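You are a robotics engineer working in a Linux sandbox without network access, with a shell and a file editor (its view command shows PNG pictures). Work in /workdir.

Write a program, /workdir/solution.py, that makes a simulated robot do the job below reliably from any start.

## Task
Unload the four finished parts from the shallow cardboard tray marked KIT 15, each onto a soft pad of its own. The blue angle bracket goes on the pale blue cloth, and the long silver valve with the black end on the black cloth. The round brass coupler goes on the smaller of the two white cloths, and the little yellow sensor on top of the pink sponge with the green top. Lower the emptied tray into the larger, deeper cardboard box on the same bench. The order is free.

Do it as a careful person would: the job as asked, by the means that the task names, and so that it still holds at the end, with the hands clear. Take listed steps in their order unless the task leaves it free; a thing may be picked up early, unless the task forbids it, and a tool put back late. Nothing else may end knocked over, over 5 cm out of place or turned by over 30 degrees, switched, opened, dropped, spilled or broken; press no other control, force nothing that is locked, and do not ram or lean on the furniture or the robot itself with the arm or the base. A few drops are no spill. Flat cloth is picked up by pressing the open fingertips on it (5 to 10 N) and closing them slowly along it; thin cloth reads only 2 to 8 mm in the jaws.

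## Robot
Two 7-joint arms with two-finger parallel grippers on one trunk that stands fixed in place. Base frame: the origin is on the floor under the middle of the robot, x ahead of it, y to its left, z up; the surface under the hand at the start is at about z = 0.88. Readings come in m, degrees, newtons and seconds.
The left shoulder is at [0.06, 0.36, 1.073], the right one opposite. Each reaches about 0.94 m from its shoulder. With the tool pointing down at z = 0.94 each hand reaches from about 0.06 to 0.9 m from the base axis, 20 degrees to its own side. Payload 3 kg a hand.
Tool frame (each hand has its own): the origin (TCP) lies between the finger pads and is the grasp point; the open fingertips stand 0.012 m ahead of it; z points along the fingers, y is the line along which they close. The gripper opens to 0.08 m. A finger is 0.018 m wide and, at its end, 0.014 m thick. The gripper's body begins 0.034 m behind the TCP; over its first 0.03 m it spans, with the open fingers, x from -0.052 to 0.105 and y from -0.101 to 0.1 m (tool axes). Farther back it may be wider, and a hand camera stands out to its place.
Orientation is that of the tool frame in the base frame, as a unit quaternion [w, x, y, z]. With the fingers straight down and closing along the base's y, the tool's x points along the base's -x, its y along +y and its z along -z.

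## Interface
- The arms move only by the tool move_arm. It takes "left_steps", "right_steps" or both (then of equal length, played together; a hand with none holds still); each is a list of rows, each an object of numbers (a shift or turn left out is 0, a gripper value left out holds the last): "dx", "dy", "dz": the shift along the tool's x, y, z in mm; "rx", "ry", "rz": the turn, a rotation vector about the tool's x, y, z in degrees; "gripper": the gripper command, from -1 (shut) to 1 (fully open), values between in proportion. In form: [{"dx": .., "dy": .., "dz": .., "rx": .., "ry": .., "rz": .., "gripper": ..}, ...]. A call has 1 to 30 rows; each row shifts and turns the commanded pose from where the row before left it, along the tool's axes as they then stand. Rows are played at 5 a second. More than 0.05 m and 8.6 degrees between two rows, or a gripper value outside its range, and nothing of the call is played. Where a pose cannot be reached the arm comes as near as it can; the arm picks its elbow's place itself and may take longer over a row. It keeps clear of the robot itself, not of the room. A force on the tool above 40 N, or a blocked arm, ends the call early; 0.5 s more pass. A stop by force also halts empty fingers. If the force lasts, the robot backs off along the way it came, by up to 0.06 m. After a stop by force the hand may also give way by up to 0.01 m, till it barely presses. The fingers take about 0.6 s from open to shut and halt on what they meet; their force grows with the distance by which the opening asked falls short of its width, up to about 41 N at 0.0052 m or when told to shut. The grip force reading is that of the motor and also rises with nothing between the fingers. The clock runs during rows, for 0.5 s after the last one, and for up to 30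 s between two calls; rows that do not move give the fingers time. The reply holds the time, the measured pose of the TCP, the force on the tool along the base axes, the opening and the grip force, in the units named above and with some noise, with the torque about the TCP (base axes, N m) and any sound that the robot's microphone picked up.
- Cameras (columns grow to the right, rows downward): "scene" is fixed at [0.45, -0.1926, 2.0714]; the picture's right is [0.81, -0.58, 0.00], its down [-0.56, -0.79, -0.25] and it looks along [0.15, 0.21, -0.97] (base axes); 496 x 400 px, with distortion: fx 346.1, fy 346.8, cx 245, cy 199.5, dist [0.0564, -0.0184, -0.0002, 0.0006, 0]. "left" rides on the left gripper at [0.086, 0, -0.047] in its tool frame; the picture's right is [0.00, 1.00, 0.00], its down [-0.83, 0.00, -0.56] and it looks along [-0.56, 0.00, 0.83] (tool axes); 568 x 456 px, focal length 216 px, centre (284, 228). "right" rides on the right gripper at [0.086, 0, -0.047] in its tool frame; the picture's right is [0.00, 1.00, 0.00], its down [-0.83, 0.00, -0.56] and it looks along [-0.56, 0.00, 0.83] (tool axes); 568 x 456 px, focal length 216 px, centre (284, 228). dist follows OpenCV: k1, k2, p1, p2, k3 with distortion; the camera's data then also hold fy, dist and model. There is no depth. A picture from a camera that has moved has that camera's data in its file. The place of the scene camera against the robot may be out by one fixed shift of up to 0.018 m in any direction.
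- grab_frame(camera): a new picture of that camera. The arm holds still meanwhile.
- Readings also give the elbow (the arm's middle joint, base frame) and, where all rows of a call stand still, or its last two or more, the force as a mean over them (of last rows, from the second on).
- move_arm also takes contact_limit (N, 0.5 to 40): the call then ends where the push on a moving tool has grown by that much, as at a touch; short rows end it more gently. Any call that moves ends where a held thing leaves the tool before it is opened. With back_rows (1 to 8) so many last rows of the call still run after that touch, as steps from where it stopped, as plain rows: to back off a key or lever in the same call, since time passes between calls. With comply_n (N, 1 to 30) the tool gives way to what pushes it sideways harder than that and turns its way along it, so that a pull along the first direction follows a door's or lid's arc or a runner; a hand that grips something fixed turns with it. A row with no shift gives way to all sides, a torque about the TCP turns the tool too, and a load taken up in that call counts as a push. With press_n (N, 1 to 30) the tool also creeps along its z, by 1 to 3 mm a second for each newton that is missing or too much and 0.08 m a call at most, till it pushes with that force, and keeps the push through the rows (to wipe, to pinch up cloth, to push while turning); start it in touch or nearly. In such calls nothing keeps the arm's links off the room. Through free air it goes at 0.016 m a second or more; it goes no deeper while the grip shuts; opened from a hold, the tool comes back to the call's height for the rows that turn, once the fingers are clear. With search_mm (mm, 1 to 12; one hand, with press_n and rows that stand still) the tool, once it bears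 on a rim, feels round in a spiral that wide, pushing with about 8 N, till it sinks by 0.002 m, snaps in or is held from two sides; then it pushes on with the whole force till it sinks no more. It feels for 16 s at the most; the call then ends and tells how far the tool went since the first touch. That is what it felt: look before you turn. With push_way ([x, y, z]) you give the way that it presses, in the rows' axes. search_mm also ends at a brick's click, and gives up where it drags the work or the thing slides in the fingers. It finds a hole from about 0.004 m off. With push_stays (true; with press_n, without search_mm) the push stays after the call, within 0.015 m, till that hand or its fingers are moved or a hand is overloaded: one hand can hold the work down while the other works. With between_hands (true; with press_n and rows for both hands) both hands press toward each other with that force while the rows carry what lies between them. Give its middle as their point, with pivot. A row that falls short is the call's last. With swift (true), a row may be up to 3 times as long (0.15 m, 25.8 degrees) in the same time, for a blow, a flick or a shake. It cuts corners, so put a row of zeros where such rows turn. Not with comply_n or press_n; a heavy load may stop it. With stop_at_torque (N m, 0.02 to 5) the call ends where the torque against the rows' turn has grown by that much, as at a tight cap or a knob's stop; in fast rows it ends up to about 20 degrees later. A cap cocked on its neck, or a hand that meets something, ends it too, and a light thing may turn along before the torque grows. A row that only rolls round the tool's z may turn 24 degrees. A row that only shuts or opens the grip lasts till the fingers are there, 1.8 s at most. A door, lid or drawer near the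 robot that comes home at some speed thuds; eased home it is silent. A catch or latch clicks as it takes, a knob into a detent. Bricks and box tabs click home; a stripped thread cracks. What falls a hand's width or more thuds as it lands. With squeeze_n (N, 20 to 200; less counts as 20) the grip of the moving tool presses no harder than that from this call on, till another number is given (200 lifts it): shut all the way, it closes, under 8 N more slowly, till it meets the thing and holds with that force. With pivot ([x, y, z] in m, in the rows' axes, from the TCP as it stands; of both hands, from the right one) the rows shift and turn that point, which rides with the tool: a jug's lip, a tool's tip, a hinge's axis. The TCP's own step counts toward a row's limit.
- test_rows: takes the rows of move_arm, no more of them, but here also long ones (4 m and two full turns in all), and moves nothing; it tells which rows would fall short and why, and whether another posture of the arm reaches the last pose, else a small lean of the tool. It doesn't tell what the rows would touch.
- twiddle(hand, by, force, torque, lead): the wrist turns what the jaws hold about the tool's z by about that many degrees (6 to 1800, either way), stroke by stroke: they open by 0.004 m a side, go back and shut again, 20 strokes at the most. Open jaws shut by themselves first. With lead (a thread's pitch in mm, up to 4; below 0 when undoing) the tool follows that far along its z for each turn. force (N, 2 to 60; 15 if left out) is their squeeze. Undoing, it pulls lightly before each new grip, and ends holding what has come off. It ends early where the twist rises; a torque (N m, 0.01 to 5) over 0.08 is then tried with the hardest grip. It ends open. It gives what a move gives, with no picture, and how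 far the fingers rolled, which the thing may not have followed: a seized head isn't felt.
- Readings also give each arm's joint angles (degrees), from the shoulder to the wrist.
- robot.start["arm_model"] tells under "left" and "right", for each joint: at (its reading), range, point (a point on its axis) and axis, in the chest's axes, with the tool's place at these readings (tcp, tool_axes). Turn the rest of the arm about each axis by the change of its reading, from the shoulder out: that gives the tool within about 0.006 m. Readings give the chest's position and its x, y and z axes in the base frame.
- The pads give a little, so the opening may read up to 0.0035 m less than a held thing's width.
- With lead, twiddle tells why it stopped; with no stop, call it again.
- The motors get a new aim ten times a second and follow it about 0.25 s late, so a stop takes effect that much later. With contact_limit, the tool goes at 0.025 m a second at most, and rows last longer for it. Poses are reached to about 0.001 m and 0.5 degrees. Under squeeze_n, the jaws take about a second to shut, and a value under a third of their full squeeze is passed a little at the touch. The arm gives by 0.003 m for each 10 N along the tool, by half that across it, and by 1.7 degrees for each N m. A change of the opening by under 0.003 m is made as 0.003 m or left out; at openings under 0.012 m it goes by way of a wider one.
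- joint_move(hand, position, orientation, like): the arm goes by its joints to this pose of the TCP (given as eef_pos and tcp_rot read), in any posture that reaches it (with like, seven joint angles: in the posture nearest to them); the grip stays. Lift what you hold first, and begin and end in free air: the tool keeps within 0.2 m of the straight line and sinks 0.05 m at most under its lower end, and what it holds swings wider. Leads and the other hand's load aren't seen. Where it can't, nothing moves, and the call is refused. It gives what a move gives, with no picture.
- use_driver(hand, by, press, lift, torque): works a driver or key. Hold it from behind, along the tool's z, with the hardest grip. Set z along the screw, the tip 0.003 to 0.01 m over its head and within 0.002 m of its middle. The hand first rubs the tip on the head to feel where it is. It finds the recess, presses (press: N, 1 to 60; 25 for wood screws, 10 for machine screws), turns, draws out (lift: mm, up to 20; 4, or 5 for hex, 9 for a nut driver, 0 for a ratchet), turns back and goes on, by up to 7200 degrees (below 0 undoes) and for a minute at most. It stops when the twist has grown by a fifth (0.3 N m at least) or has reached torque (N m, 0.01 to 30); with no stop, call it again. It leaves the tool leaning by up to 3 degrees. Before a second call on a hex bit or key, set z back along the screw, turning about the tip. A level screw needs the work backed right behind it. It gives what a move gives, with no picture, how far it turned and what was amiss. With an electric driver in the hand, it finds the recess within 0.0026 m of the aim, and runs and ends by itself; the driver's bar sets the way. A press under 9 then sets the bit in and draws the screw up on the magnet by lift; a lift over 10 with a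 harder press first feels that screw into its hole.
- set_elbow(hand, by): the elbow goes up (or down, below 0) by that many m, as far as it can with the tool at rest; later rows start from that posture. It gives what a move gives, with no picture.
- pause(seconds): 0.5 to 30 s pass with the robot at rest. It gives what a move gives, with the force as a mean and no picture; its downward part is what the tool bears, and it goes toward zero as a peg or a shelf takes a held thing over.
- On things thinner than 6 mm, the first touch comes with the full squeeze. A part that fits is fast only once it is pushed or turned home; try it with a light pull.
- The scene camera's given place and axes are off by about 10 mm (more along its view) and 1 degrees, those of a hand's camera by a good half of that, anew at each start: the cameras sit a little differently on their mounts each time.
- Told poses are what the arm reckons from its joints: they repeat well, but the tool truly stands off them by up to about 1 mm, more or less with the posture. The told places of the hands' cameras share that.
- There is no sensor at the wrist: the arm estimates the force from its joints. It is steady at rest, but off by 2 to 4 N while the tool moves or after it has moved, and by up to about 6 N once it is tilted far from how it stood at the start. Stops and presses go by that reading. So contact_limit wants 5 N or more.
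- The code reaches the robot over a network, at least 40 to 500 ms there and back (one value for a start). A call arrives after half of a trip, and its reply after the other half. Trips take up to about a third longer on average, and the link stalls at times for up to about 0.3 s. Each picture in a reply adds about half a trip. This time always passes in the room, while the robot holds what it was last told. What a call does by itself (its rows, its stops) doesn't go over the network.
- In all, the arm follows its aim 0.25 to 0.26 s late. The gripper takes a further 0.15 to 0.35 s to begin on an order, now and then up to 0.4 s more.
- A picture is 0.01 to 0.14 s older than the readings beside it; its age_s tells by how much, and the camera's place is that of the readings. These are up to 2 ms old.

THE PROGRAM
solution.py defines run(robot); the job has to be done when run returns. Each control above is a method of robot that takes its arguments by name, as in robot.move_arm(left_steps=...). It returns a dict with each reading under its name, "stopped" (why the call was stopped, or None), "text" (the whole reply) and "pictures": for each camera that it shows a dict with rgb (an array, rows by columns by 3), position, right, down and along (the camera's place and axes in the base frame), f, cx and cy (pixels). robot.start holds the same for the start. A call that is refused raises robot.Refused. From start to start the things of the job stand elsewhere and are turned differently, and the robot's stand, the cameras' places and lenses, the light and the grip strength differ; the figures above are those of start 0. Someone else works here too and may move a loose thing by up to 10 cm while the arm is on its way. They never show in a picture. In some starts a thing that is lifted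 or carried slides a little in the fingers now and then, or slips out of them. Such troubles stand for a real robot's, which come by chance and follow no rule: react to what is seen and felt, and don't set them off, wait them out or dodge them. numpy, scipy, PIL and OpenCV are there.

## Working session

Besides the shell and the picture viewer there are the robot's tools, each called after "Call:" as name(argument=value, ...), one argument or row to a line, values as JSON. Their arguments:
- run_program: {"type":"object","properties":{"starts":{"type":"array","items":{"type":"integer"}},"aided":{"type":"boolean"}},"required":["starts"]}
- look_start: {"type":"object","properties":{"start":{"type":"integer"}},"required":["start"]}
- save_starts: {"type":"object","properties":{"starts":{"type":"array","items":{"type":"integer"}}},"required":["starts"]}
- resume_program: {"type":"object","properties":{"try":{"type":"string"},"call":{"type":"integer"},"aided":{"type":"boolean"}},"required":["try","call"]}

Start 0 reads:
time_s: 0.0
left_eef_pos: [0.5035, 0.352, 1.2502]
left_tcp_rot: [0.0, 0.0, 1.0, 0.0]
left_wrist_force: [0.0, 0.0, 0.0]
left_torque: [0.0, 0.0, 0.0]
left_opening: 0.0801
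left_gripper_force: 0.1
left_joint angles: [1.8, -20.4, -0.6, 113.8, -0.2, 86.6, 1.2]
left_elbow: [0.0269, 0.362, 1.398]
right_eef_pos: [0.5813, -0.2016, 1.206]
right_tcp_rot: [0.001, 0.0, 1.0, 0.0]
right_wrist_force: [0.0, 0.0, 0.0]
right_torque: [0.0, 0.0, 0.0]
right_opening: 0.0801
right_gripper_force: 0.0
right_joint angles: [11.4, -3.3, 5.3, 102.6, 0.3, 80.7, 16.7]
right_elbow: [0.121, -0.3401, 1.3932]
chest position: [-0.0, -0.0003, 1.073]
chest axes: [[1.0, 0.0004, 0.0], [-0.0004, 1.0, 0.0], [0.0, 0.0, 1.0]]
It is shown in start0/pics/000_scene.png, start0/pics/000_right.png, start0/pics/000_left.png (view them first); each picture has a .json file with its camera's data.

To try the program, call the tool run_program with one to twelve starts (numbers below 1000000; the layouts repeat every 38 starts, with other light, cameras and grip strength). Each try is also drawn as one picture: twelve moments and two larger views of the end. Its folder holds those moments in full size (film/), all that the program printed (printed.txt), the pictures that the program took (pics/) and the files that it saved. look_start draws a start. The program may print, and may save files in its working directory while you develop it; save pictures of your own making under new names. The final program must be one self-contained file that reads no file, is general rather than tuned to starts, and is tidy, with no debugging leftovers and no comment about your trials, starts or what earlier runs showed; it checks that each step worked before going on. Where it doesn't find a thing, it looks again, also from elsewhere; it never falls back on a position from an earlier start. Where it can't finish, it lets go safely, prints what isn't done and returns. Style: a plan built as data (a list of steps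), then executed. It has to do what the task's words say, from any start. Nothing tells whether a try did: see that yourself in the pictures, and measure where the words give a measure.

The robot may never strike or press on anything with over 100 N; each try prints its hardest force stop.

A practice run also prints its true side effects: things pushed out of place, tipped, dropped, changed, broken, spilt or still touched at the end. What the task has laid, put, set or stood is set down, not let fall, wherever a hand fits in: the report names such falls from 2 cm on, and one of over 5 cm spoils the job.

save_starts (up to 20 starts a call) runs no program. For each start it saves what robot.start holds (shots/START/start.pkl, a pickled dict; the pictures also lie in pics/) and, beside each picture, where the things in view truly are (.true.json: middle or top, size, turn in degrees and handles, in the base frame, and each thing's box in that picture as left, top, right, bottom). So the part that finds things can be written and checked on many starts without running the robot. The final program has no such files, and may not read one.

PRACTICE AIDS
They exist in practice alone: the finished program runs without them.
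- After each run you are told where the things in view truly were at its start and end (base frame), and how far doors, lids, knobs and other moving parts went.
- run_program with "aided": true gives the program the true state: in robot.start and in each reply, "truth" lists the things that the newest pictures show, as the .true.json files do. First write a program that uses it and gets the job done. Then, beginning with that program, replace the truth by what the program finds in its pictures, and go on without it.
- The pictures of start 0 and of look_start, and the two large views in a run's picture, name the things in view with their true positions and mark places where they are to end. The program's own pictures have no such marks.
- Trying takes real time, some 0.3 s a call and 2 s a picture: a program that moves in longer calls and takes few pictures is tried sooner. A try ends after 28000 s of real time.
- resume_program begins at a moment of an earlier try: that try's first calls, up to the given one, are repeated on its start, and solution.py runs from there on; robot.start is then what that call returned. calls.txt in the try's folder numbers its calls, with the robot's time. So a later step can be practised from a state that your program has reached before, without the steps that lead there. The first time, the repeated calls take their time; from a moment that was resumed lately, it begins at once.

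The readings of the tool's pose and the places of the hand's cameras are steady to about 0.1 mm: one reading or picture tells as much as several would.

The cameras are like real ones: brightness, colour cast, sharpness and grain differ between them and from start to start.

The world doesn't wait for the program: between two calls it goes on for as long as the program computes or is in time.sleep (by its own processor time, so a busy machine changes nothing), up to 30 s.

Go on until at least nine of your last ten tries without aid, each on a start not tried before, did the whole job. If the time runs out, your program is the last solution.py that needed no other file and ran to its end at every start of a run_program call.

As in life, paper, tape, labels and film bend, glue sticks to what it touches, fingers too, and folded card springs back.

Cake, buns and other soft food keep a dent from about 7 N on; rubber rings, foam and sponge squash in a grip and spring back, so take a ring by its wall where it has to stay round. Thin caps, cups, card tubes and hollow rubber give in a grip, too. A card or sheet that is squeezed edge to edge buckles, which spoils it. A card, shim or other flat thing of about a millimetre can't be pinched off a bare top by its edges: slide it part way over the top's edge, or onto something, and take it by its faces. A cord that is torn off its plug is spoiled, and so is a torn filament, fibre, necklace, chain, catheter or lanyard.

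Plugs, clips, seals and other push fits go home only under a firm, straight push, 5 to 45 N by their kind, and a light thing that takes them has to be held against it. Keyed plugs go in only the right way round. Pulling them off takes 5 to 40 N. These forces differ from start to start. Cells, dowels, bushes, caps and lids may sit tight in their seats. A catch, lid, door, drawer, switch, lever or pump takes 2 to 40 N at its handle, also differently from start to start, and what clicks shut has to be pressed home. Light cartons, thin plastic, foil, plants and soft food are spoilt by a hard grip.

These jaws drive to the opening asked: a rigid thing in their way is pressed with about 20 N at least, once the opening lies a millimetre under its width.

```bash
cd /workdir; ls -laR . | head -50; cat start0/pics/*.json; nproc; free -g; python3 -c "import cv2, scipy, numpy; print(cv2.__version__, scipy.__version__, numpy.__version__)"; pip list 2>/dev/null
```

```text
.:
total 16
drwxr-xr-x  4 agent agent 4096 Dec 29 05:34 .
drwxr-xr-x 22 root  root  4096 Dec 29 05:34 ..
drwxr-xr-x  2 agent agent 4096 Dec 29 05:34 pics
drwxr-xr-x  3 agent agent 4096 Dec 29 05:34 start0

./pics:
total 8
drwxr-xr-x 2 agent agent 4096 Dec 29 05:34 .
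drwxr-xr-x 4 agent agent 4096 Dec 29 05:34 ..

./start0:
total 12
drwxr-xr-x 3 agent agent 4096 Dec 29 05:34 .
drwxr-xr-x 4 agent agent 4096 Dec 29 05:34 ..
drwxr-xr-x 2 agent agent 4096 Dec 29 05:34 pics

./start0/pics:
total 1020
drwxr-xr-x 2 agent agent   4096 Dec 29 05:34 .
drwxr-xr-x 3 agent agent   4096 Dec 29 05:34 ..
-rw-r--r-- 1 agent agent    195 Jan  1  1970 000_left.json
-rw-r--r-- 1 agent agent 315999 Jan  1  1970 000_left.png
-rw-r--r-- 1 agent agent    195 Jan  1  1970 000_right.json
-rw-r--r-- 1 agent agent 388642 Jan  1  1970 000_right.png
-rw-r--r-- 1 agent agent    274 Jan  1  1970 000_scene.json
-rw-r--r-- 1 agent agent 313167 Jan  1  1970 000_scene.png
{"position": [0.4184, 0.3526, 1.2975], "right": [-0.0016, 1.0, 0.0004], "down": [0.8269, 0.0011, 0.5623], "along": [0.5623, 0.0012, -0.8269], "f": 216.4, "cx": 284.0, "cy": 228.0, "age_s": 0.116}{"position": [0.4944, -0.2015, 1.2531], "right": [-0.002, 1.0, 0.0003], "down": [0.8261, 0.0015, 0.5636], "along": [0.5636, 0.0013, -0.8261], "f": 216.4, "cx": 284.0, "cy": 228.0, "age_s": 0.107}{"position": [0.45, -0.1926, 2.0714], "right": [0.814, -0.5808, 0.0], "down": [-0.562, -0.7877, -0.2523], "along": [0.1465, 0.2054, -0.9676], "f": 346.1, "cx": 245.0, "cy": 199.5, "fy": 346.8, "dist": [0.0564, -0.0184, -0.0002, 0.0006, 0], "model": "radial", "age_s": 0.107}2
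               total        used        free      shared  buff/cache   available
Mem:               3           0           3           0           0           3
Swap:              0           0           0
4.12.0 1.16.1 2.3.5
```

View /workdir/start0/pics/000_scene.png

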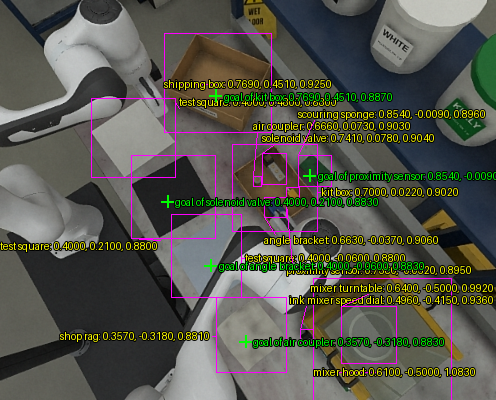

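View /workdir/start0/pics/000_right.png

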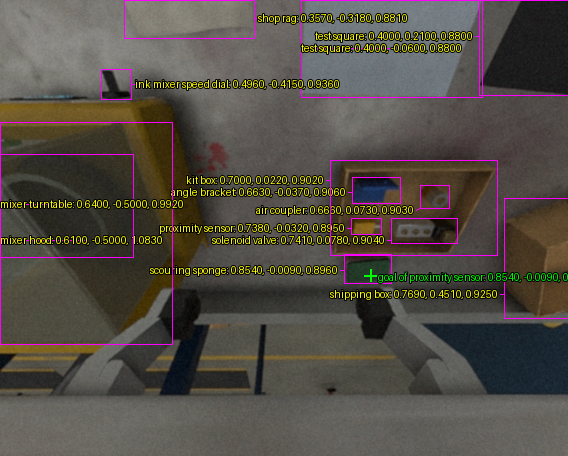

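View /workdir/start0/pics/000_left.png

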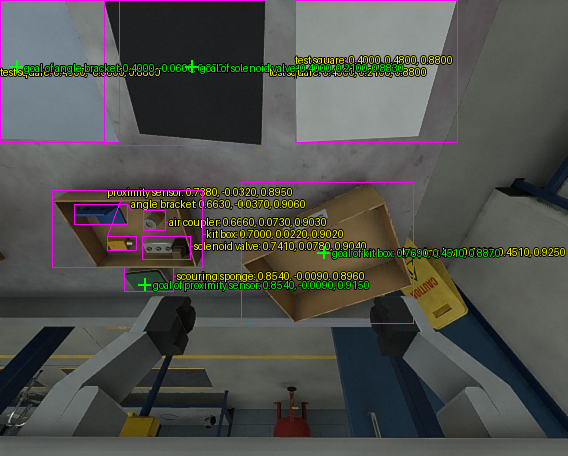

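Call:
save_starts(
  starts=[0,1,2,3,4,5,6,7,8,9,10,11,12,13,14,15,16,17,18,19],
)

```text
shots/0: start.pkl, pics/000_scene.true.json, pics/000_right.true.json, pics/000_left.true.json
shots/1: start.pkl, pics/000_scene.true.json, pics/000_right.true.json, pics/000_left.true.json
shots/2: start.pkl, pics/000_scene.true.json, pics/000_right.true.json, pics/000_left.true.json
shots/3: start.pkl, pics/000_scene.true.json, pics/000_right.true.json, pics/000_left.true.json
shots/4: start.pkl, pics/000_scene.true.json, pics/000_right.true.json, pics/000_left.true.json
shots/5: start.pkl, pics/000_scene.true.json, pics/000_right.true.json, pics/000_left.true.json
shots/6: start.pkl, pics/000_scene.true.json, pics/000_right.true.json, pics/000_left.true.json
shots/7: start.pkl, pics/000_scene.true.json, pics/000_right.true.json, pics/000_left.true.json
shots/8: start.pkl, pics/000_scene.true.json, pics/000_right.true.json, pics/000_left.true.json
shots/9: start.pkl, pics/000_scene.true.json, pics/000_right.true.json, pics/000_left.true.json
shots/10: start.pkl, pics/000_scene.true.json, pics/000_right.true.json, pics/000_left.true.json
shots/11: start.pkl, pics/000_scene.true.json, pics/000_right.true.json, pics/000_left.true.json
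shots/12: start.pkl, pics/000_scene.true.json, pics/000_right.true.json, pics/000_left.true.json
shots/13: start.pkl, pics/000_scene.true.json, pics/000_right.true.json, pics/000_left.true.json
shots/14: start.pkl, pics/000_scene.true.json, pics/000_right.true.json, pics/000_left.true.json
shots/15: start.pkl, pics/000_scene.true.json, pics/000_right.true.json, pics/000_left.true.json
shots/16: start.pkl, pics/000_scene.true.json, pics/000_right.true.json, pics/000_left.true.json
shots/17: start.pkl, pics/000_scene.true.json, pics/000_right.true.json, pics/000_left.true.json
shots/18: start.pkl, pics/000_scene.true.json, pics/000_right.true.json, pics/000_left.true.json
shots/19: start.pkl, pics/000_scene.true.json, pics/000_right.true.json, pics/000_left.true.json
```

```bash
cd /workdir; ls -R shots/0; cat shots/0/pics/000_scene.true.json; python3 -c "
import pickle
d=pickle.load(open('shots/0/start.pkl','rb'))
for k,v in d.items():
    if k=='pictures':
        for c,p in v.items(): print(c,{a:(b if a!='rgb' else b.shape) for a,b in p.items()})
    else: print(k,':',v)
"
```

```text
shots/0:
pics
start.pkl

shots/0/pics:
000_left.json
000_left.png
000_left.true.json
000_right.json
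000_right.png
000_right.true.json
000_scene.json
000_scene.png
000_scene.true.json
{"time_s": 0.0, "things": [{"name": "angle bracket", "centre": [0.663, -0.037, 0.906], "size": [0.06, 0.05, 0.045], "yaw": 90.0, "tilt": 0, "foot_top_z": [0.884, 0.929], "box": [264, 197, 286, 217]}, {"name": "test square", "centre": [0.4, -0.06, 0.88], "corners": [[0.287, -0.166, 0.88], [0.507, -0.173, 0.88], [0.513, 0.047, 0.88], [0.293, 0.053, 0.88]], "top_z": 0.88, "own_corners": [[0.293, 0.053, 0.88], [0.287, -0.166, 0.88], [0.507, -0.173, 0.88], [0.513, 0.047, 0.88]], "lies_open": 1.0, "box": [171, 214, 241, 297]}, {"name": "solenoid valve", "centre": [0.741, 0.078, 0.904], "size": [0.104, 0.03, 0.04], "yaw": 90.0, "tilt": 0, "foot_top_z": [0.884, 0.924], "box": [262, 153, 286, 184]}, {"name": "test square", "centre": [0.4, 0.21, 0.88], "corners": [[0.28, 0.111, 0.88], [0.499, 0.091, 0.88], [0.519, 0.31, 0.88], [0.3, 0.33, 0.88]], "top_z": 0.88, "own_corners": [[0.3, 0.33, 0.88], [0.28, 0.111, 0.88], [0.499, 0.091, 0.88], [0.519, 0.31, 0.88]], "lies_open": 1.0, "box": [131, 155, 215, 238]}, {"name": "air coupler", "centre": [0.666, 0.073, 0.903], "size": [0.027, 0.024, 0.038], "yaw": 90.0, "tilt": 0, "foot_top_z": [0.884, 0.922], "box": [253, 176, 261, 186]}, {"name": "shop rag", "centre": [0.357, -0.318, 0.881], "corners": [[0.276, -0.243, 0.881], [0.285, -0.4, 0.881], [0.442, -0.394, 0.881], [0.433, -0.237, 0.881]], "top_z": 0.881, "own_corners": [[0.442, -0.394, 0.881], [0.433, -0.237, 0.881], [0.276, -0.243, 0.881], [0.285, -0.4, 0.881]], "lies_open": 1.0, "box": [216, 297, 286, 372]}, {"name": "proximity sensor", "centre": [0.738, -0.032, 0.895], "size": [0.054, 0.026, 0.022], "yaw": 90.0, "tilt": 0, "foot_top_z": [0.884, 0.906], "box": [286, 187, 299, 203]}, {"name": "scouring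 sponge", "centre": [0.854, -0.009, 0.896], "corners": [[0.818, 0.032, 0.897], [0.83, -0.057, 0.909], [0.89, -0.049, 0.897], [0.878, 0.04, 0.883]], "top_z": 0.912, "box": [298, 155, 331, 186]}, {"name": "kit box", "centre": [0.7, 0.022, 0.902], "size": [0.24, 0.18, 0.045], "yaw": 90.0, "tilt": 0, "foot_top_z": [0.88, 0.925], "box": [232, 144, 317, 231]}, {"name": "shipping box", "centre": [0.769, 0.451, 0.925], "size": [0.3, 0.24, 0.09], "yaw": -61.0, "tilt": 0, "foot_top_z": [0.88, 0.97], "box": [164, 33, 271, 132]}, {"name": "mixer hood", "centre": [0.61, -0.5, 1.083], "handles": [[0.494, -0.5, 1.08]], "moves": "turns", "axis": [0.0, 1.0, 0.0], "pivot": [0.76, -0.5, 1.135], "now": -0.0, "shut_open": [0.0, 80.0], "box": [313, 278, 451, 403]}, {"name": "ink mixer speed dial", "centre": [0.496, -0.415, 0.936], "handles": [[0.489, -0.415, 0.936]], "moves": "turns", "axis": [1.0, 0.0, 0.0], "pivot": [0.509, -0.415, 0.936], "now": -0.0, "shut_open": [0.0, 60.0], "box": [300, 329, 313, 342]}, {"name": "mixer turntable", "centre": [0.64, -0.5, 0.992], "moves": "turns", "axis": [0.0, 0.0, 1.0], "pivot": [0.64, -0.5, 0.98], "now": 0.0, "shut_open": [0.0, 360.0], "box": [341, 306, 396, 363]}, {"name": "test square", "centre": [0.4, 0.48, 0.88], "corners": [[0.285, 0.585, 0.88], [0.295, 0.365, 0.88], [0.515, 0.375, 0.88], [0.505, 0.595, 0.88]], "top_z": 0.88, "own_corners": [[0.285, 0.585, 0.88], [0.295, 0.365, 0.88], [0.515, 0.375, 0.88], [0.505, 0.595, 0.88]], "lies_open": 1.0, "box": [91, 98, 175, 177]}]}stopped : None
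text : time_s: 0.0
left_eef_pos: [0.5035, 0.352, 1.2502]
left_tcp_rot: [0.0, 0.0, 1.0, 0.0]
left_wrist_force: [0.0, 0.0, 0.0]
left_torque: [0.0, 0.0, 0.0]
left_opening: 0.0801
left_gripper_force: 0.1
left_joint angles: [1.8, -20.4, -0.6, 113.8, -0.2, 86.6, 1.2]
left_elbow: [0.0269, 0.362, 1.398]
right_eef_pos: [0.5813, -0.2016, 1.206]
right_tcp_rot: [0.001, 0.0, 1.0, 0.0]
right_wrist_force: [0.0, 0.0, 0.0]
right_torque: [0.0, 0.0, 0.0]
right_opening: 0.0801
right_gripper_force: 0.0
right_joint angles: [11.4, -3.3, 5.3, 102.6, 0.3, 80.7, 16.7]
right_elbow: [0.121, -0.3401, 1.3932]
chest position: [-0.0, -0.0003, 1.073]
chest axes: [[1.0, 0.0004, 0.0], [-0.0004, 1.0, 0.0], [0.0, 0.0, 1.0]]
time_s : 0.0
left_eef_pos : [0.5035, 0.352, 1.2502]
left_tcp_rot : [0.0, 0.0, 1.0, 0.0]
left_wrist_force : [0.0, 0.0, 0.0]
left_torque : [0.0, 0.0, 0.0]
left_opening : 0.0801
left_gripper_force : 0.1
left_joint angles : [1.8, -20.4, -0.6, 113.8, -0.2, 86.6, 1.2]
left_elbow : [0.0269, 0.362, 1.398]
right_eef_pos : [0.5813, -0.2016, 1.206]
right_tcp_rot : [0.001, 0.0, 1.0, 0.0]
right_wrist_force : [0.0, 0.0, 0.0]
right_torque : [0.0, 0.0, 0.0]
right_opening : 0.0801
right_gripper_force : 0.0
right_joint angles : [11.4, -3.3, 5.3, 102.6, 0.3, 80.7, 16.7]
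right_elbow : [0.121, -0.3401, 1.3932]
chest position : [-0.0, -0.0003, 1.073]
chest axes : [[1.0, 0.0004, 0.0], [-0.0004, 1.0, 0.0], [0.0, 0.0, 1.0]]
scene {'position': array([ 0.45  , -0.1926,  2.0714]), 'right': array([ 0.814 , -0.5808,  0.    ]), 'down': array([-0.562 , -0.7877, -0.2523]), 'along': array([ 0.1465,  0.2054, -0.9676]), 'f': 346.1, 'cx': 245.0, 'cy': 199.5, 'fy': 346.8, 'dist': array([ 0.0564, -0.0184, -0.0002,  0.0006,  0.    ]), 'model': 'radial', 'age_s': 0.107, 'rgb': (400, 496, 3)}
right {'position': array([ 0.4944, -0.2015,  1.2531]), 'right': array([-2.e-03,  1.e+00,  3.e-04]), 'down': array([0.8261, 0.0015, 0.5636]), 'along': array([ 0.5636,  0.0013, -0.8261]), 'f': 216.4, 'cx': 284.0, 'cy': 228.0, 'age_s': 0.107, 'rgb': (456, 568, 3)}
left {'position': array([0.4184, 0.3526, 1.2975]), 'right': array([-1.6e-03,  1.0e+00,  4.0e-04]), 'down': array([0.8269, 0.0011, 0.5623]), 'along': array([ 0.5623,  0.0012, -0.8269]), 'f': 216.4, 'cx': 284.0, 'cy': 228.0, 'age_s': 0.116, 'rgb': (456, 568, 3)}
arm_model : {'left': {'at': [1.83, -20.35, -0.64, 113.78, -0.23, 86.58, 1.24], 'range': [[-164.0, 164.0], [-99.0, 99.0], [-164.0, 164.0], [6.0, 174.0], [-164.0, 164.0], [-33.0, 179.0], [-209.0, 119.0]], 'point': [[0.06, 0.36, 0.0], [0.06, 0.36, 0.0], [-0.0498, 0.3635, 0.2963], [0.0275, 0.362, 0.325], [0.4157, 0.3538, 0.3843], [0.4157, 0.3538, 0.3843], [0.5036, 0.3519, 0.2773]], 'axis': [[0.0, 0.0, -1.0], [0.0319, 0.9995, 0.0], [0.3476, -0.0111, -0.9376], [0.0215, 0.9998, -0.0039], [-0.998, 0.0217, 0.0598], [0.0217, 0.9998, 0.0001], [0.0001, -0.0001, 1.0]], 'slides': [False, False, False, False, False, False, False], 'tcp': [0.5036, 0.3519, 0.1773], 'tool_axes': [[-1.0, 0.0, 0.0001], [0.0, 1.0, 0.0001], [-0.0001, 0.0001, -1.0]]}, 'right': {'at': [11.43, -3.32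, 5.3, 102.58, 0.29, 80.66, 16.65], 'range': [[-164.0, 164.0], [-99.0, 99.0], [-164.0, 164.0], [6.0, 174.0], [-164.0, 164.0], [-33.0, 179.0], [-209.0, 119.0]], 'point': [[0.06, -0.36, 0.0], [0.06, -0.36, 0.0], [0.0421, -0.3636, 0.3155], [0.1209, -0.3399, 0.3202], [0.4966, -0.227, 0.3398], [0.4966, -0.227, 0.3398], [0.581, -0.2017, 0.2329]], 'axis': [[0.0, 0.0, 1.0], [-0.1981, 0.9802, 0.0], [-0.0568, -0.0115, 0.9983], [-0.2876, 0.9577, -0.0054], [0.9455, 0.2831, -0.1611], [-0.2869, 0.958, -0.0003], [0.0013, 0.0001, -1.0]], 'slides': [False, False, False, False, False, False, False], 'tcp': [0.5812, -0.2017, 0.1329], 'tool_axes': [[-1.0, -0.0003, -0.0013], [-0.0003, 1.0, 0.0001], [0.0013, 0.0001, -1.0]]}}
```

Call:
save_starts(
  starts=[20,21,22,23,24,25,26,27],
)

```text
shots/20: start.pkl, pics/000_scene.true.json, pics/000_right.true.json, pics/000_left.true.json
shots/21: start.pkl, pics/000_scene.true.json, pics/000_right.true.json, pics/000_left.true.json
shots/22: start.pkl, pics/000_scene.true.json, pics/000_right.true.json, pics/000_left.true.json
shots/23: start.pkl, pics/000_scene.true.json, pics/000_right.true.json, pics/000_left.true.json
shots/24: start.pkl, pics/000_scene.true.json, pics/000_right.true.json, pics/000_left.true.json
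shots/25: start.pkl, pics/000_scene.true.json, pics/000_right.true.json, pics/000_left.true.json
shots/26: start.pkl, pics/000_scene.true.json, pics/000_right.true.json, pics/000_left.true.json
shots/27: start.pkl, pics/000_scene.true.json, pics/000_right.true.json, pics/000_left.true.json
```

```bash
cd /workdir; mkdir -p tmp; cat > tmp/mont.py <<'E'
import pickle, numpy as np, cv2, sys
def load(s): return pickle.load(open(f'/workdir/shots/{s}/start.pkl','rb'))
for k in range(0,28,12):
    ims=[]
    for s in range(k,min(k+12,28)):
        im=load(s)['pictures']['scene']['rgb'][:,:,::-1].copy()
        im=cv2.resize(im,(496,400))
        cv2.putText(im,str(s),(5,25),0,0.8,(0,255,255),2)
        ims.append(im)
    while len(ims)%4: ims.append(ims[0]*0)
    cv2.imwrite(f'/workdir/tmp/m{k}.png',np.vstack([np.hstack(ims[i:i+4]) for i in range(0,len(ims),4)]))
E
python3 tmp/mont.py
python3 - <<'E'
import json,pickle
for s in range(28):
    T={}
    for c in ['scene','left','right']:
        for t in json.load(open(f'/workdir/shots/{s}/pics/000_{c}.true.json'))['things']:
            T[(t['name'],tuple(t['centre']))]=t
    d=pickle.load(open(f'/workdir/shots/{s}/start.pkl','rb'))
    print('---',s,d['left_eef_pos'],d['right_eef_pos'],d['chest position'],d['chest axes'][0],d['pictures']['scene']['position'],d['pictures']['scene']['rgb'].shape,d['pictures']['left']['rgb'].shape,d['pictures']['left']['f'])
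    print('   '+' | '.join(f"{t['name'][:9]} {t['centre']} {t.get('yaw','')}" for k,t in sorted(T.items()) if 'dial' not in t['name'] and 'turnt' not in t['name']))
E
```

```text
--- 0 [0.5035, 0.352, 1.2502] [0.5813, -0.2016, 1.206] [-0.0, -0.0003, 1.073] [1.0, 0.0004, 0.0] [ 0.45   -0.1926  2.0714] (400, 496, 3) (456, 568, 3) 216.4
   air coupl [0.666, 0.073, 0.903] 90.0 | angle bra [0.663, -0.037, 0.906] 90.0 | kit box [0.7, 0.022, 0.902] 90.0 | mixer hoo [0.61, -0.5, 1.083]  | proximity [0.738, -0.032, 0.895] 90.0 | scouring  [0.854, -0.009, 0.896]  | shipping  [0.769, 0.451, 0.925] -61.0 | shop rag [0.357, -0.318, 0.881]  | solenoid  [0.741, 0.078, 0.904] 90.0 | test squa [0.4, -0.06, 0.88]  | test squa [0.4, 0.21, 0.88]  | test squa [0.4, 0.48, 0.88] 
--- 1 [0.4396, 0.2814, 1.2411] [0.6241, -0.1732, 1.2294] [0.0001, 0.0, 1.0731] [1.0, -0.0002, 0.0] [0.6676 0.1211 1.9987] (400, 496, 3) (456, 568, 3) 216.4
   air coupl [0.562, 0.099, 0.903] -90.0 | angle bra [0.565, 0.209, 0.906] -90.0 | kit box [0.528, 0.15, 0.902] -90.0 | mixer hoo [0.69, 0.6, 1.083]  | proximity [0.49, 0.204, 0.895] -90.0 | scouring  [0.544, 0.39, 0.896]  | shipping  [0.498, -0.143, 0.925] 85.0 | shop rag [0.943, 0.418, 0.881]  | solenoid  [0.487, 0.094, 0.904] -90.0 | test squa [0.9, -0.11, 0.88]  | test squa [0.9, 0.16, 0.88] 
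--- 2 [0.6033, 0.2372, 1.2835] [0.6428, -0.2441, 1.2397] [0.0001, -0.0001, 1.073] [1.0, 0.0, 0.0] [ 0.5362 -0.1266  2.0848] (400, 496, 3) (456, 568, 3) 216.4
   air coupl [0.716, -0.007, 0.903] 90.0 | angle bra [0.713, -0.117, 0.906] 90.0 | kit box [0.75, -0.058, 0.902] 90.0 | mixer hoo [0.66, -0.55, 1.083]  | proximity [0.788, -0.112, 0.895] 90.0 | scouring  [0.9, -0.253, 0.896]  | shipping  [0.805, 0.343, 0.925] -143.0 | shop rag [0.407, -0.368, 0.881]  | solenoid  [0.791, -0.002, 0.904] 90.0 | test squa [0.45, -0.11, 0.88]  | test squa [0.45, 0.16, 0.88] 
--- 3 [0.4932, 0.4748, 1.1616] [0.4773, -0.0865, 1.212] [-0.0, -0.0001, 1.0729] [1.0, -0.0002, 0.0] [0.6146 0.2788 2.0615] (400, 496, 3) (456, 568, 3) 216.4
   air coupl [0.534, 0.156, 0.903] -90.0 | angle bra [0.537, 0.266, 0.906] -90.0 | ink tub [0.355, -0.032, 1.636] 115.0 | kit box [0.5, 0.207, 0.902] -90.0 | mixer hoo [0.59, 0.7, 1.083]  | proximity [0.462, 0.261, 0.895] -90.0 | scouring  [0.311, 0.671, 0.896]  | shipping  [0.429, -0.246, 0.925] 106.0 | shop rag [0.843, 0.518, 0.881]  | solenoid  [0.459, 0.151, 0.904] -90.0 | test squa [0.8, -0.01, 0.88]  | test squa [0.8, 0.26, 0.88] 
--- 4 [0.4988, 0.1774, 1.2165] [0.4777, -0.238, 1.2327] [-0.0, 0.0001, 1.073] [1.0, 0.0004, 0.0] [0.5801 0.1518 2.0463] (400, 496, 3) (456, 568, 3) 216.4
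   air coupl [0.608, -0.099, 0.903] 90.0 | angle bra [0.606, -0.209, 0.906] 90.0 | kit box [0.642, -0.15, 0.902] 90.0 | mixer hoo [0.61, -0.6, 1.083]  | proximity [0.681, -0.204, 0.895] 90.0 | scouring  [0.819, -0.278, 0.896]  | shipping  [0.732, 0.322, 0.925] 111.0 | shop rag [0.357, -0.418, 0.881]  | solenoid  [0.683, -0.094, 0.904] 90.0 | test squa [0.4, -0.16, 0.88]  | test squa [0.4, 0.11, 0.88]  | test squa [0.4, 0.38, 0.88] 
--- 5 [0.5585, 0.302, 1.2863] [0.5193, -0.2119, 1.2199] [0.0, 0.0002, 1.073] [1.0, 0.0004, 0.0] [ 0.2781 -0.0885  2.0652] (400, 496, 3) (456, 568, 3) 216.4
   air coupl [0.716, 0.115, 0.903] 90.0 | angle bra [0.713, 0.005, 0.906] 90.0 | kit box [0.75, 0.064, 0.902] 90.0 | mixer hoo [0.66, -0.55, 1.083]  | proximity [0.788, 0.01, 0.895] 90.0 | scouring  [0.825, -0.322, 0.896]  | shipping  [0.795, 0.394, 0.925] 162.0 | shop rag [0.407, -0.368, 0.881]  | solenoid  [0.791, 0.12, 0.904] 90.0 | test squa [0.45, -0.11, 0.88]  | test squa [0.45, 0.16, 0.88]  | test squa [0.45, 0.43, 0.88] 
--- 6 [0.5491, 0.1903, 1.2387] [0.5283, -0.307, 1.2328] [0.0001, -0.0001, 1.073] [1.0, 0.0, 0.0] [0.2003 0.1327 2.0405] (400, 496, 3) (456, 568, 3) 216.4
   air coupl [0.716, -0.028, 0.903] 90.0 | angle bra [0.713, -0.138, 0.906] 90.0 | kit box [0.75, -0.079, 0.902] 90.0 | mixer hoo [0.66, -0.65, 1.083]  | proximity [0.788, -0.133, 0.895] 90.0 | scouring  [0.873, -0.429, 0.896]  | shipping  [0.808, 0.399, 0.925] -180.0 | shop rag [0.407, -0.468, 0.881]  | solenoid  [0.791, -0.023, 0.904] 90.0 | test squa [0.45, -0.21, 0.88]  | test squa [0.45, 0.06, 0.88]  | test squa [0.45, 0.33, 0.88] 
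--- 7 [0.5844, 0.2841, 1.2577] [0.5323, -0.1963, 1.2015] [0.0, -0.0001, 1.073] [1.0, -0.0002, 0.0] [0.6025 0.0613 2.0544] (400, 496, 3) (456, 568, 3) 216.4
   air coupl [0.584, 0.062, 0.903] -90.0 | angle bra [0.587, 0.172, 0.906] -90.0 | kit box [0.55, 0.113, 0.902] -90.0 | mixer hoo [0.64, 0.6, 1.083]  | proximity [0.512, 0.167, 0.895] -90.0 | shipping  [0.529, -0.174, 0.925] 6.0 | shop rag [0.893, 0.418, 0.881]  | solenoid  [0.509, 0.057, 0.904] -90.0 | test squa [0.85, -0.11, 0.88]  | test squa [0.85, 0.16, 0.88] 
--- 8 [0.5586, 0.3943, 1.1616] [0.6193, -0.2122, 1.2911] [0.0001, 0.0001, 1.0729] [1.0, -0.0002, 0.0] [ 0.7525 -0.1024  2.0239] (400, 496, 3) (456, 568, 3) 216.4
   air coupl [0.584, 0.043, 0.903] -90.0 | angle bra [0.587, 0.153, 0.906] -90.0 | ink tub [0.405, -0.21, 1.636] 107.0 | ink tub [0.405, -0.082, 1.636] 115.0 | kit box [0.55, 0.094, 0.902] -90.0 | mixer hoo [0.64, 0.65, 1.083]  | proximity [0.512, 0.148, 0.895] -90.0 | scouring  [0.402, 0.491, 0.896]  | shipping  [0.518, -0.215, 0.925] -13.0 | shop rag [0.893, 0.468, 0.881]  | solenoid  [0.509, 0.038, 0.904] -90.0 | test squa [0.85, -0.06, 0.88]  | test squa [0.85, 0.21, 0.88] 
--- 9 [0.5015, 0.2316, 1.2192] [0.5806, -0.1341, 1.2201] [-0.0001, -0.0001, 1.0731] [1.0, 0.0004, 0.0] [ 0.5564 -0.0245  2.062 ] (400, 496, 3) (456, 568, 3) 216.4
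   air coupl [0.666, 0.107, 0.903] 90.0 | angle bra [0.663, -0.003, 0.906] 90.0 | kit box [0.7, 0.056, 0.902] 90.0 | mixer hoo [0.61, -0.5, 1.083]  | proximity [0.738, 0.002, 0.895] 90.0 | scouring  [0.7, -0.31, 0.896]  | shipping  [0.797, 0.38, 0.925] -81.0 | shop rag [0.357, -0.318, 0.881]  | solenoid  [0.741, 0.112, 0.904] 90.0 | test squa [0.4, -0.06, 0.88]  | test squa [0.4, 0.21, 0.88]  | test squa [0.4, 0.48, 0.88] 
--- 10 [0.6182, 0.2747, 1.2352] [0.6294, -0.2202, 1.2759] [-0.0002, 0.0001, 1.0729] [1.0, 0.0, 0.0] [0.4734 0.4041 2.1011] (400, 496, 3) (456, 568, 3) 216.4
   air coupl [0.737, 0.001, 0.903] 90.0 | angle bra [0.734, -0.109, 0.906] 90.0 | ink tub [0.845, -0.182, 1.636] -90.0 | kit box [0.771, -0.05, 0.902] 90.0 | mixer hoo [0.61, -0.5, 1.083]  | proximity [0.809, -0.104, 0.895] 90.0 | scouring  [0.899, -0.26, 0.896]  | shipping  [0.704, 0.415, 0.925] 109.0 | shop rag [0.357, -0.318, 0.881]  | solenoid  [0.812, 0.006, 0.904] 90.0 | test squa [0.4, -0.06, 0.88]  | test squa [0.4, 0.21, 0.88] 
--- 11 [0.4575, 0.1626, 1.2775] [0.5239, -0.2608, 1.2066] [0.0002, -0.0001, 1.0731] [1.0, 0.0004, 0.0] [ 0.6642 -0.2722  2.0407] (400, 496, 3) (456, 568, 3) 216.4
   air coupl [0.766, 0.081, 0.903] 90.0 | angle bra [0.763, -0.029, 0.906] 90.0 | kit box [0.8, 0.03, 0.902] 90.0 | mixer hoo [0.71, -0.6, 1.083]  | proximity [0.838, -0.024, 0.895] 90.0 | scouring  [0.857, -0.187, 0.896]  | shipping  [0.795, 0.395, 0.925] -94.0 | shop rag [0.457, -0.418, 0.881]  | solenoid  [0.841, 0.086, 0.904] 90.0 | test squa [0.5, -0.16, 0.88]  | test squa [0.5, 0.11, 0.88] 
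--- 12 [0.5605, 0.2889, 1.242] [0.5902, -0.1566, 1.2557] [-0.0, -0.0001, 1.073] [1.0, -0.0002, 0.0] [ 0.9086 -0.1692  2.0722] (400, 496, 3) (456, 568, 3) 216.4
   air coupl [0.634, -0.011, 0.903] -90.0 | angle bra [0.637, 0.099, 0.906] -90.0 | ink tub [0.455, -0.21, 1.636] 107.0 | ink tub [0.455, -0.082, 1.636] 115.0 | kit box [0.6, 0.04, 0.902] -90.0 | mixer hoo [0.69, 0.65, 1.083]  | proximity [0.562, 0.094, 0.895] -90.0 | scouring  [0.41, 0.377, 0.896]  | shipping  [0.482, -0.367, 0.925] -88.0 | shop rag [0.943, 0.468, 0.881]  | solenoid  [0.559, -0.016, 0.904] -90.0 | test squa [0.9, -0.06, 0.88]  | test squa [0.9, 0.21, 0.88] 
--- 13 [0.595, 0.3122, 1.2894] [0.5963, -0.1449, 1.2469] [0.0, -0.0001, 1.073] [1.0, -0.0002, 0.0] [0.79   0.2433 2.018 ] (400, 496, 3) (456, 568, 3) 216.4
   air coupl [0.584, -0.012, 0.903] -90.0 | angle bra [0.587, 0.098, 0.906] -90.0 | ink tub [0.405, 0.136, 1.636] 100.0 | ink tub [0.405, 0.282, 1.636] 90.0 | kit box [0.55, 0.039, 0.902] -90.0 | mixer hoo [0.64, 0.6, 1.083]  | proximity [0.512, 0.093, 0.895] -90.0 | scouring  [0.591, 0.317, 0.896]  | shipping  [0.481, -0.274, 0.925] 93.0 | shop rag [0.893, 0.418, 0.881]  | solenoid  [0.509, -0.017, 0.904] -90.0 | test squa [0.85, -0.11, 0.88]  | test squa [0.85, 0.16, 0.88] 
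--- 14 [0.5033, 0.3015, 1.2212] [0.4778, -0.0866, 1.2489] [-0.0001, 0.0002, 1.0731] [1.0, -0.0002, 0.0] [0.9252 0.117  1.9518] (400, 496, 3) (456, 568, 3) 216.4
   air coupl [0.579, 0.099, 0.903] -90.0 | angle bra [0.582, 0.209, 0.906] -90.0 | kit box [0.545, 0.15, 0.902] -90.0 | mixer hoo [0.69, 0.6, 1.083]  | proximity [0.507, 0.204, 0.895] -90.0 | scouring  [0.441, 0.506, 0.896]  | shipping  [0.571, -0.222, 0.925] 59.0 | shop rag [0.943, 0.418, 0.881]  | solenoid  [0.504, 0.094, 0.904] -90.0 | test squa [0.9, -0.11, 0.88]  | test squa [0.9, 0.16, 0.88] 
--- 15 [0.5114, 0.2024, 1.2083] [0.5412, -0.2242, 1.2174] [-0.0, 0.0001, 1.0731] [1.0, 0.0, 0.0] [ 0.5705 -0.2677  1.9858] (400, 496, 3) (456, 568, 3) 216.4
   air coupl [0.716, 0.01, 0.903] 90.0 | angle bra [0.713, -0.1, 0.906] 90.0 | kit box [0.75, -0.041, 0.902] 90.0 | mixer hoo [0.66, -0.55, 1.083]  | proximity [0.788, -0.095, 0.895] 90.0 | scouring  [0.81, -0.289, 0.896]  | shipping  [0.792, 0.296, 0.925] -172.0 | shop rag [0.407, -0.368, 0.881]  | solenoid  [0.791, 0.015, 0.904] 90.0 | test squa [0.45, -0.11, 0.88]  | test squa [0.45, 0.16, 0.88]  | test squa [0.45, 0.43, 0.88] 
--- 16 [0.5818, 0.1874, 1.2327] [0.5755, -0.2773, 1.243] [-0.0, 0.0, 1.0729] [1.0, 0.0, 0.0] [ 0.8849 -0.1595  2.0226] (400, 496, 3) (456, 568, 3) 216.4
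   air coupl [0.584, -0.055, 0.903] -90.0 | angle bra [0.587, 0.055, 0.906] -90.0 | kit box [0.55, -0.004, 0.902] -90.0 | mixer hoo [0.64, 0.6, 1.083]  | proximity [0.512, 0.05, 0.895] -90.0 | scouring  [0.347, 0.197, 0.896]  | shipping  [0.511, -0.343, 0.925] 173.0 | shop rag [0.893, 0.418, 0.881]  | solenoid  [0.509, -0.06, 0.904] -90.0 | test squa [0.85, -0.11, 0.88]  | test squa [0.85, 0.16, 0.88] 
--- 17 [0.5115, 0.1748, 1.2163] [0.4836, -0.1769, 1.2551] [0.0001, -0.0001, 1.0729] [1.0, 0.0, 0.0] [ 0.7797 -0.3501  2.0522] (400, 496, 3) (456, 568, 3) 216.4
   air coupl [0.534, -0.049, 0.903] -90.0 | angle bra [0.537, 0.061, 0.906] -90.0 | ink tub [0.355, -0.26, 1.636] 107.0 | ink tub [0.355, -0.132, 1.636] 115.0 | ink tub [0.355, 0.007, 1.636] 91.0 | kit box [0.5, 0.002, 0.902] -90.0 | proximity [0.462, 0.056, 0.895] -90.0 | scouring  [0.295, 0.203, 0.896]  | shipping  [0.523, -0.395, 0.925] 80.0 | shop rag [0.843, 0.418, 0.881]  | solenoid  [0.459, -0.054, 0.904] -90.0 | test squa [0.8, -0.11, 0.88]  | test squa [0.8, 0.16, 0.88] 
--- 18 [0.2645, 0.2065, 1.2838] [0.6082, -0.1142, 1.2456] [0.0002, 0.0, 1.073] [1.0, -0.0002, 0.0] [0.7453 0.1815 2.0451] (400, 496, 3) (456, 568, 3) 216.4
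   air coupl [0.548, 0.099, 0.903] -90.0 | angle bra [0.551, 0.209, 0.906] -90.0 | ink tub [0.455, 0.007, 1.636] 91.0 | ink tub [0.455, 0.136, 1.636] 100.0 | ink tub [0.455, 0.282, 1.636] 90.0 | ink tub [0.455, 0.406, 1.636] 100.0 | kit box [0.514, 0.15, 0.902] -90.0 | proximity [0.476, 0.204, 0.895] -90.0 | scouring  [0.386, 0.563, 0.896]  | shipping  [0.555, -0.206, 0.925] -32.0 | shop rag [0.943, 0.418, 0.881]  | solenoid  [0.473, 0.094, 0.904] -90.0 | test squa [0.9, -0.11, 0.88]  | test squa [0.9, 0.16, 0.88] 
--- 19 [0.4826, 0.3435, 1.2074] [0.554, -0.08, 1.2316] [-0.0001, -0.0001, 1.0731] [1.0, 0.0, 0.0] [ 0.8834 -0.0941  1.99  ] (400, 496, 3) (456, 568, 3) 216.4
   air coupl [0.59, 0.149, 0.903] -90.0 | angle bra [0.593, 0.259, 0.906] -90.0 | ink tub [0.455, -0.082, 1.636] 115.0 | ink tub [0.455, 0.057, 1.636] 91.0 | kit box [0.556, 0.2, 0.902] -90.0 | mixer hoo [0.69, 0.65, 1.083]  | proximity [0.518, 0.254, 0.895] -90.0 | scouring  [0.419, 0.485, 0.896]  | shipping  [0.586, -0.224, 0.925] 110.0 | shop rag [0.943, 0.468, 0.881]  | solenoid  [0.515, 0.144, 0.904] -90.0 | test squa [0.9, -0.06, 0.88]  | test squa [0.9, 0.21, 0.88] 
--- 20 [0.5118, 0.2828, 1.2757] [0.5983, -0.2325, 1.2908] [-0.0001, -0.0001, 1.0731] [1.0, -0.0002, 0.0] [ 0.657  -0.176   2.1337] (400, 496, 3) (456, 568, 3) 216.4
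   air coupl [0.534, 0.006, 0.903] -90.0 | angle bra [0.537, 0.116, 0.906] -90.0 | ink tub [0.355, -0.26, 1.636] 107.0 | ink tub [0.355, -0.132, 1.636] 115.0 | ink tub [0.355, 0.136, 1.636] 100.0 | kit box [0.5, 0.057, 0.902] -90.0 | mixer hoo [0.59, 0.6, 1.083]  | proximity [0.462, 0.111, 0.895] -90.0 | scouring  [0.287, 0.205, 0.896]  | shipping  [0.46, -0.367, 0.925] 27.0 | shop rag [0.843, 0.418, 0.881]  | solenoid  [0.459, 0.001, 0.904] -90.0 | test squa [0.8, -0.11, 0.88]  | test squa [0.8, 0.16, 0.88] 
--- 21 [0.5909, 0.3274, 1.2137] [0.4983, -0.1567, 1.2644] [0.0002, -0.0002, 1.0729] [1.0, -0.0002, 0.0] [0.8087 0.073  2.023 ] (400, 496, 3) (456, 568, 3) 216.4
   air coupl [0.675, 0.099, 0.903] -90.0 | angle bra [0.678, 0.209, 0.906] -90.0 | ink tub [0.455, 0.007, 1.636] 91.0 | kit box [0.641, 0.15, 0.902] -90.0 | mixer hoo [0.69, 0.6, 1.083]  | proximity [0.603, 0.204, 0.895] -90.0 | scouring  [0.445, 0.268, 0.896]  | shipping  [0.531, -0.191, 0.925] -170.0 | shop rag [0.943, 0.418, 0.881]  | solenoid  [0.6, 0.094, 0.904] -90.0 | test squa [0.9, -0.11, 0.88]  | test squa [0.9, 0.16, 0.88] 
--- 22 [0.5931, 0.1539, 1.2174] [0.5267, -0.2069, 1.1967] [0.0, 0.0, 1.073] [1.0, 0.0004, 0.0] [ 0.5762 -0.221   2.0196] (400, 496, 3) (456, 568, 3) 216.4
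   air coupl [0.828, -0.049, 0.903] 90.0 | angle bra [0.826, -0.159, 0.906] 90.0 | kit box [0.862, -0.1, 0.902] 90.0 | mixer hoo [0.66, -0.55, 1.083]  | proximity [0.9, -0.154, 0.895] 90.0 | scouring  [0.805, -0.341, 0.896]  | shipping  [0.806, 0.319, 0.925] 53.0 | shop rag [0.407, -0.368, 0.881]  | solenoid  [0.903, -0.044, 0.904] 90.0 | test squa [0.45, -0.11, 0.88]  | test squa [0.45, 0.16, 0.88] 
--- 23 [0.2909, 0.1676, 1.2746] [0.6273, -0.1973, 1.1885] [-0.0001, 0.0001, 1.0732] [1.0, -0.0002, 0.0] [0.6519 0.0741 2.0939] (400, 496, 3) (456, 568, 3) 216.4
   air coupl [0.634, -0.004, 0.903] -90.0 | angle bra [0.637, 0.106, 0.906] -90.0 | ink tub [0.455, 0.057, 1.636] 91.0 | ink tub [0.455, 0.186, 1.636] 100.0 | kit box [0.6, 0.047, 0.902] -90.0 | proximity [0.562, 0.101, 0.895] -90.0 | scouring  [0.695, 0.339, 0.896]  | shipping  [0.547, -0.288, 0.925] -150.0 | shop rag [0.943, 0.468, 0.881]  | solenoid  [0.559, -0.009, 0.904] -90.0 | test squa [0.9, -0.33, 0.88]  | test squa [0.9, -0.06, 0.88]  | test squa [0.9, 0.21, 0.88] 
--- 24 [0.5482, 0.36, 1.2693] [0.6317, -0.2284, 1.2868] [-0.0001, 0.0, 1.0731] [1.0, -0.0002, 0.0] [ 0.8206 -0.095   2.0636] (400, 496, 3) (456, 568, 3) 216.4
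   air coupl [0.544, 0.099, 0.903] -90.0 | angle bra [0.547, 0.209, 0.906] -90.0 | ink tub [0.455, -0.26, 1.636] 107.0 | ink tub [0.455, -0.132, 1.636] 115.0 | kit box [0.51, 0.15, 0.902] -90.0 | mixer hoo [0.69, 0.6, 1.083]  | proximity [0.472, 0.204, 0.895] -90.0 | scouring  [0.521, 0.342, 0.896]  | shipping  [0.599, -0.256, 0.925] 71.0 | shop rag [0.943, 0.418, 0.881]  | solenoid  [0.469, 0.094, 0.904] -90.0 | test squa [0.9, -0.11, 0.88]  | test squa [0.9, 0.16, 0.88] 
--- 25 [0.4654, 0.2756, 1.1897] [0.4829, -0.0492, 1.1952] [-0.0, -0.0001, 1.0731] [1.0, 0.0, 0.0] [0.6587 0.0602 2.011 ] (400, 496, 3) (456, 568, 3) 216.4
   air coupl [0.48, 0.099, 0.903] -90.0 | angle bra [0.483, 0.209, 0.906] -90.0 | kit box [0.446, 0.15, 0.902] -90.0 | mixer hoo [0.59, 0.6, 1.083]  | proximity [0.408, 0.204, 0.895] -90.0 | scouring  [0.336, 0.57, 0.896]  | shipping  [0.453, -0.226, 0.925] 72.0 | shop rag [0.843, 0.418, 0.881]  | solenoid  [0.405, 0.094, 0.904] -90.0 | test squa [0.8, -0.11, 0.88]  | test squa [0.8, 0.16, 0.88] 
--- 26 [0.4252, 0.3388, 1.2108] [0.4783, -0.0802, 1.2691] [-0.0001, -0.0001, 1.073] [1.0, -0.0002, 0.0] [0.825  0.2374 2.0025] (400, 496, 3) (456, 568, 3) 216.4
   air coupl [0.634, 0.111, 0.903] -90.0 | angle bra [0.637, 0.221, 0.906] -90.0 | ink tub [0.455, 0.332, 1.636] 90.0 | kit box [0.6, 0.162, 0.902] -90.0 | mixer hoo [0.69, 0.65, 1.083]  | proximity [0.562, 0.216, 0.895] -90.0 | scouring  [0.714, 0.419, 0.896]  | shipping  [0.537, -0.174, 0.925] -13.0 | shop rag [0.943, 0.468, 0.881]  | solenoid  [0.559, 0.106, 0.904] -90.0 | test squa [0.9, -0.06, 0.88]  | test squa [0.9, 0.21, 0.88] 
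--- 27 [0.5256, 0.3431, 1.2544] [0.5326, -0.1407, 1.2251] [-0.0001, 0.0001, 1.073] [1.0, -0.0002, 0.0] [ 0.6577 -0.1428  2.0602] (400, 496, 3) (456, 568, 3) 216.4
   air coupl [0.534, 0.021, 0.903] -90.0 | angle bra [0.537, 0.131, 0.906] -90.0 | kit box [0.5, 0.072, 0.902] -90.0 | mixer hoo [0.59, 0.6, 1.083]  | proximity [0.462, 0.126, 0.895] -90.0 | scouring  [0.346, 0.486, 0.896]  | shipping  [0.421, -0.379, 0.925] -76.0 | shop rag [0.843, 0.418, 0.881]  | solenoid  [0.459, 0.016, 0.904] -90.0 | test squa [0.8, -0.11, 0.88]  | test squa [0.8, 0.16, 0.88] 
```

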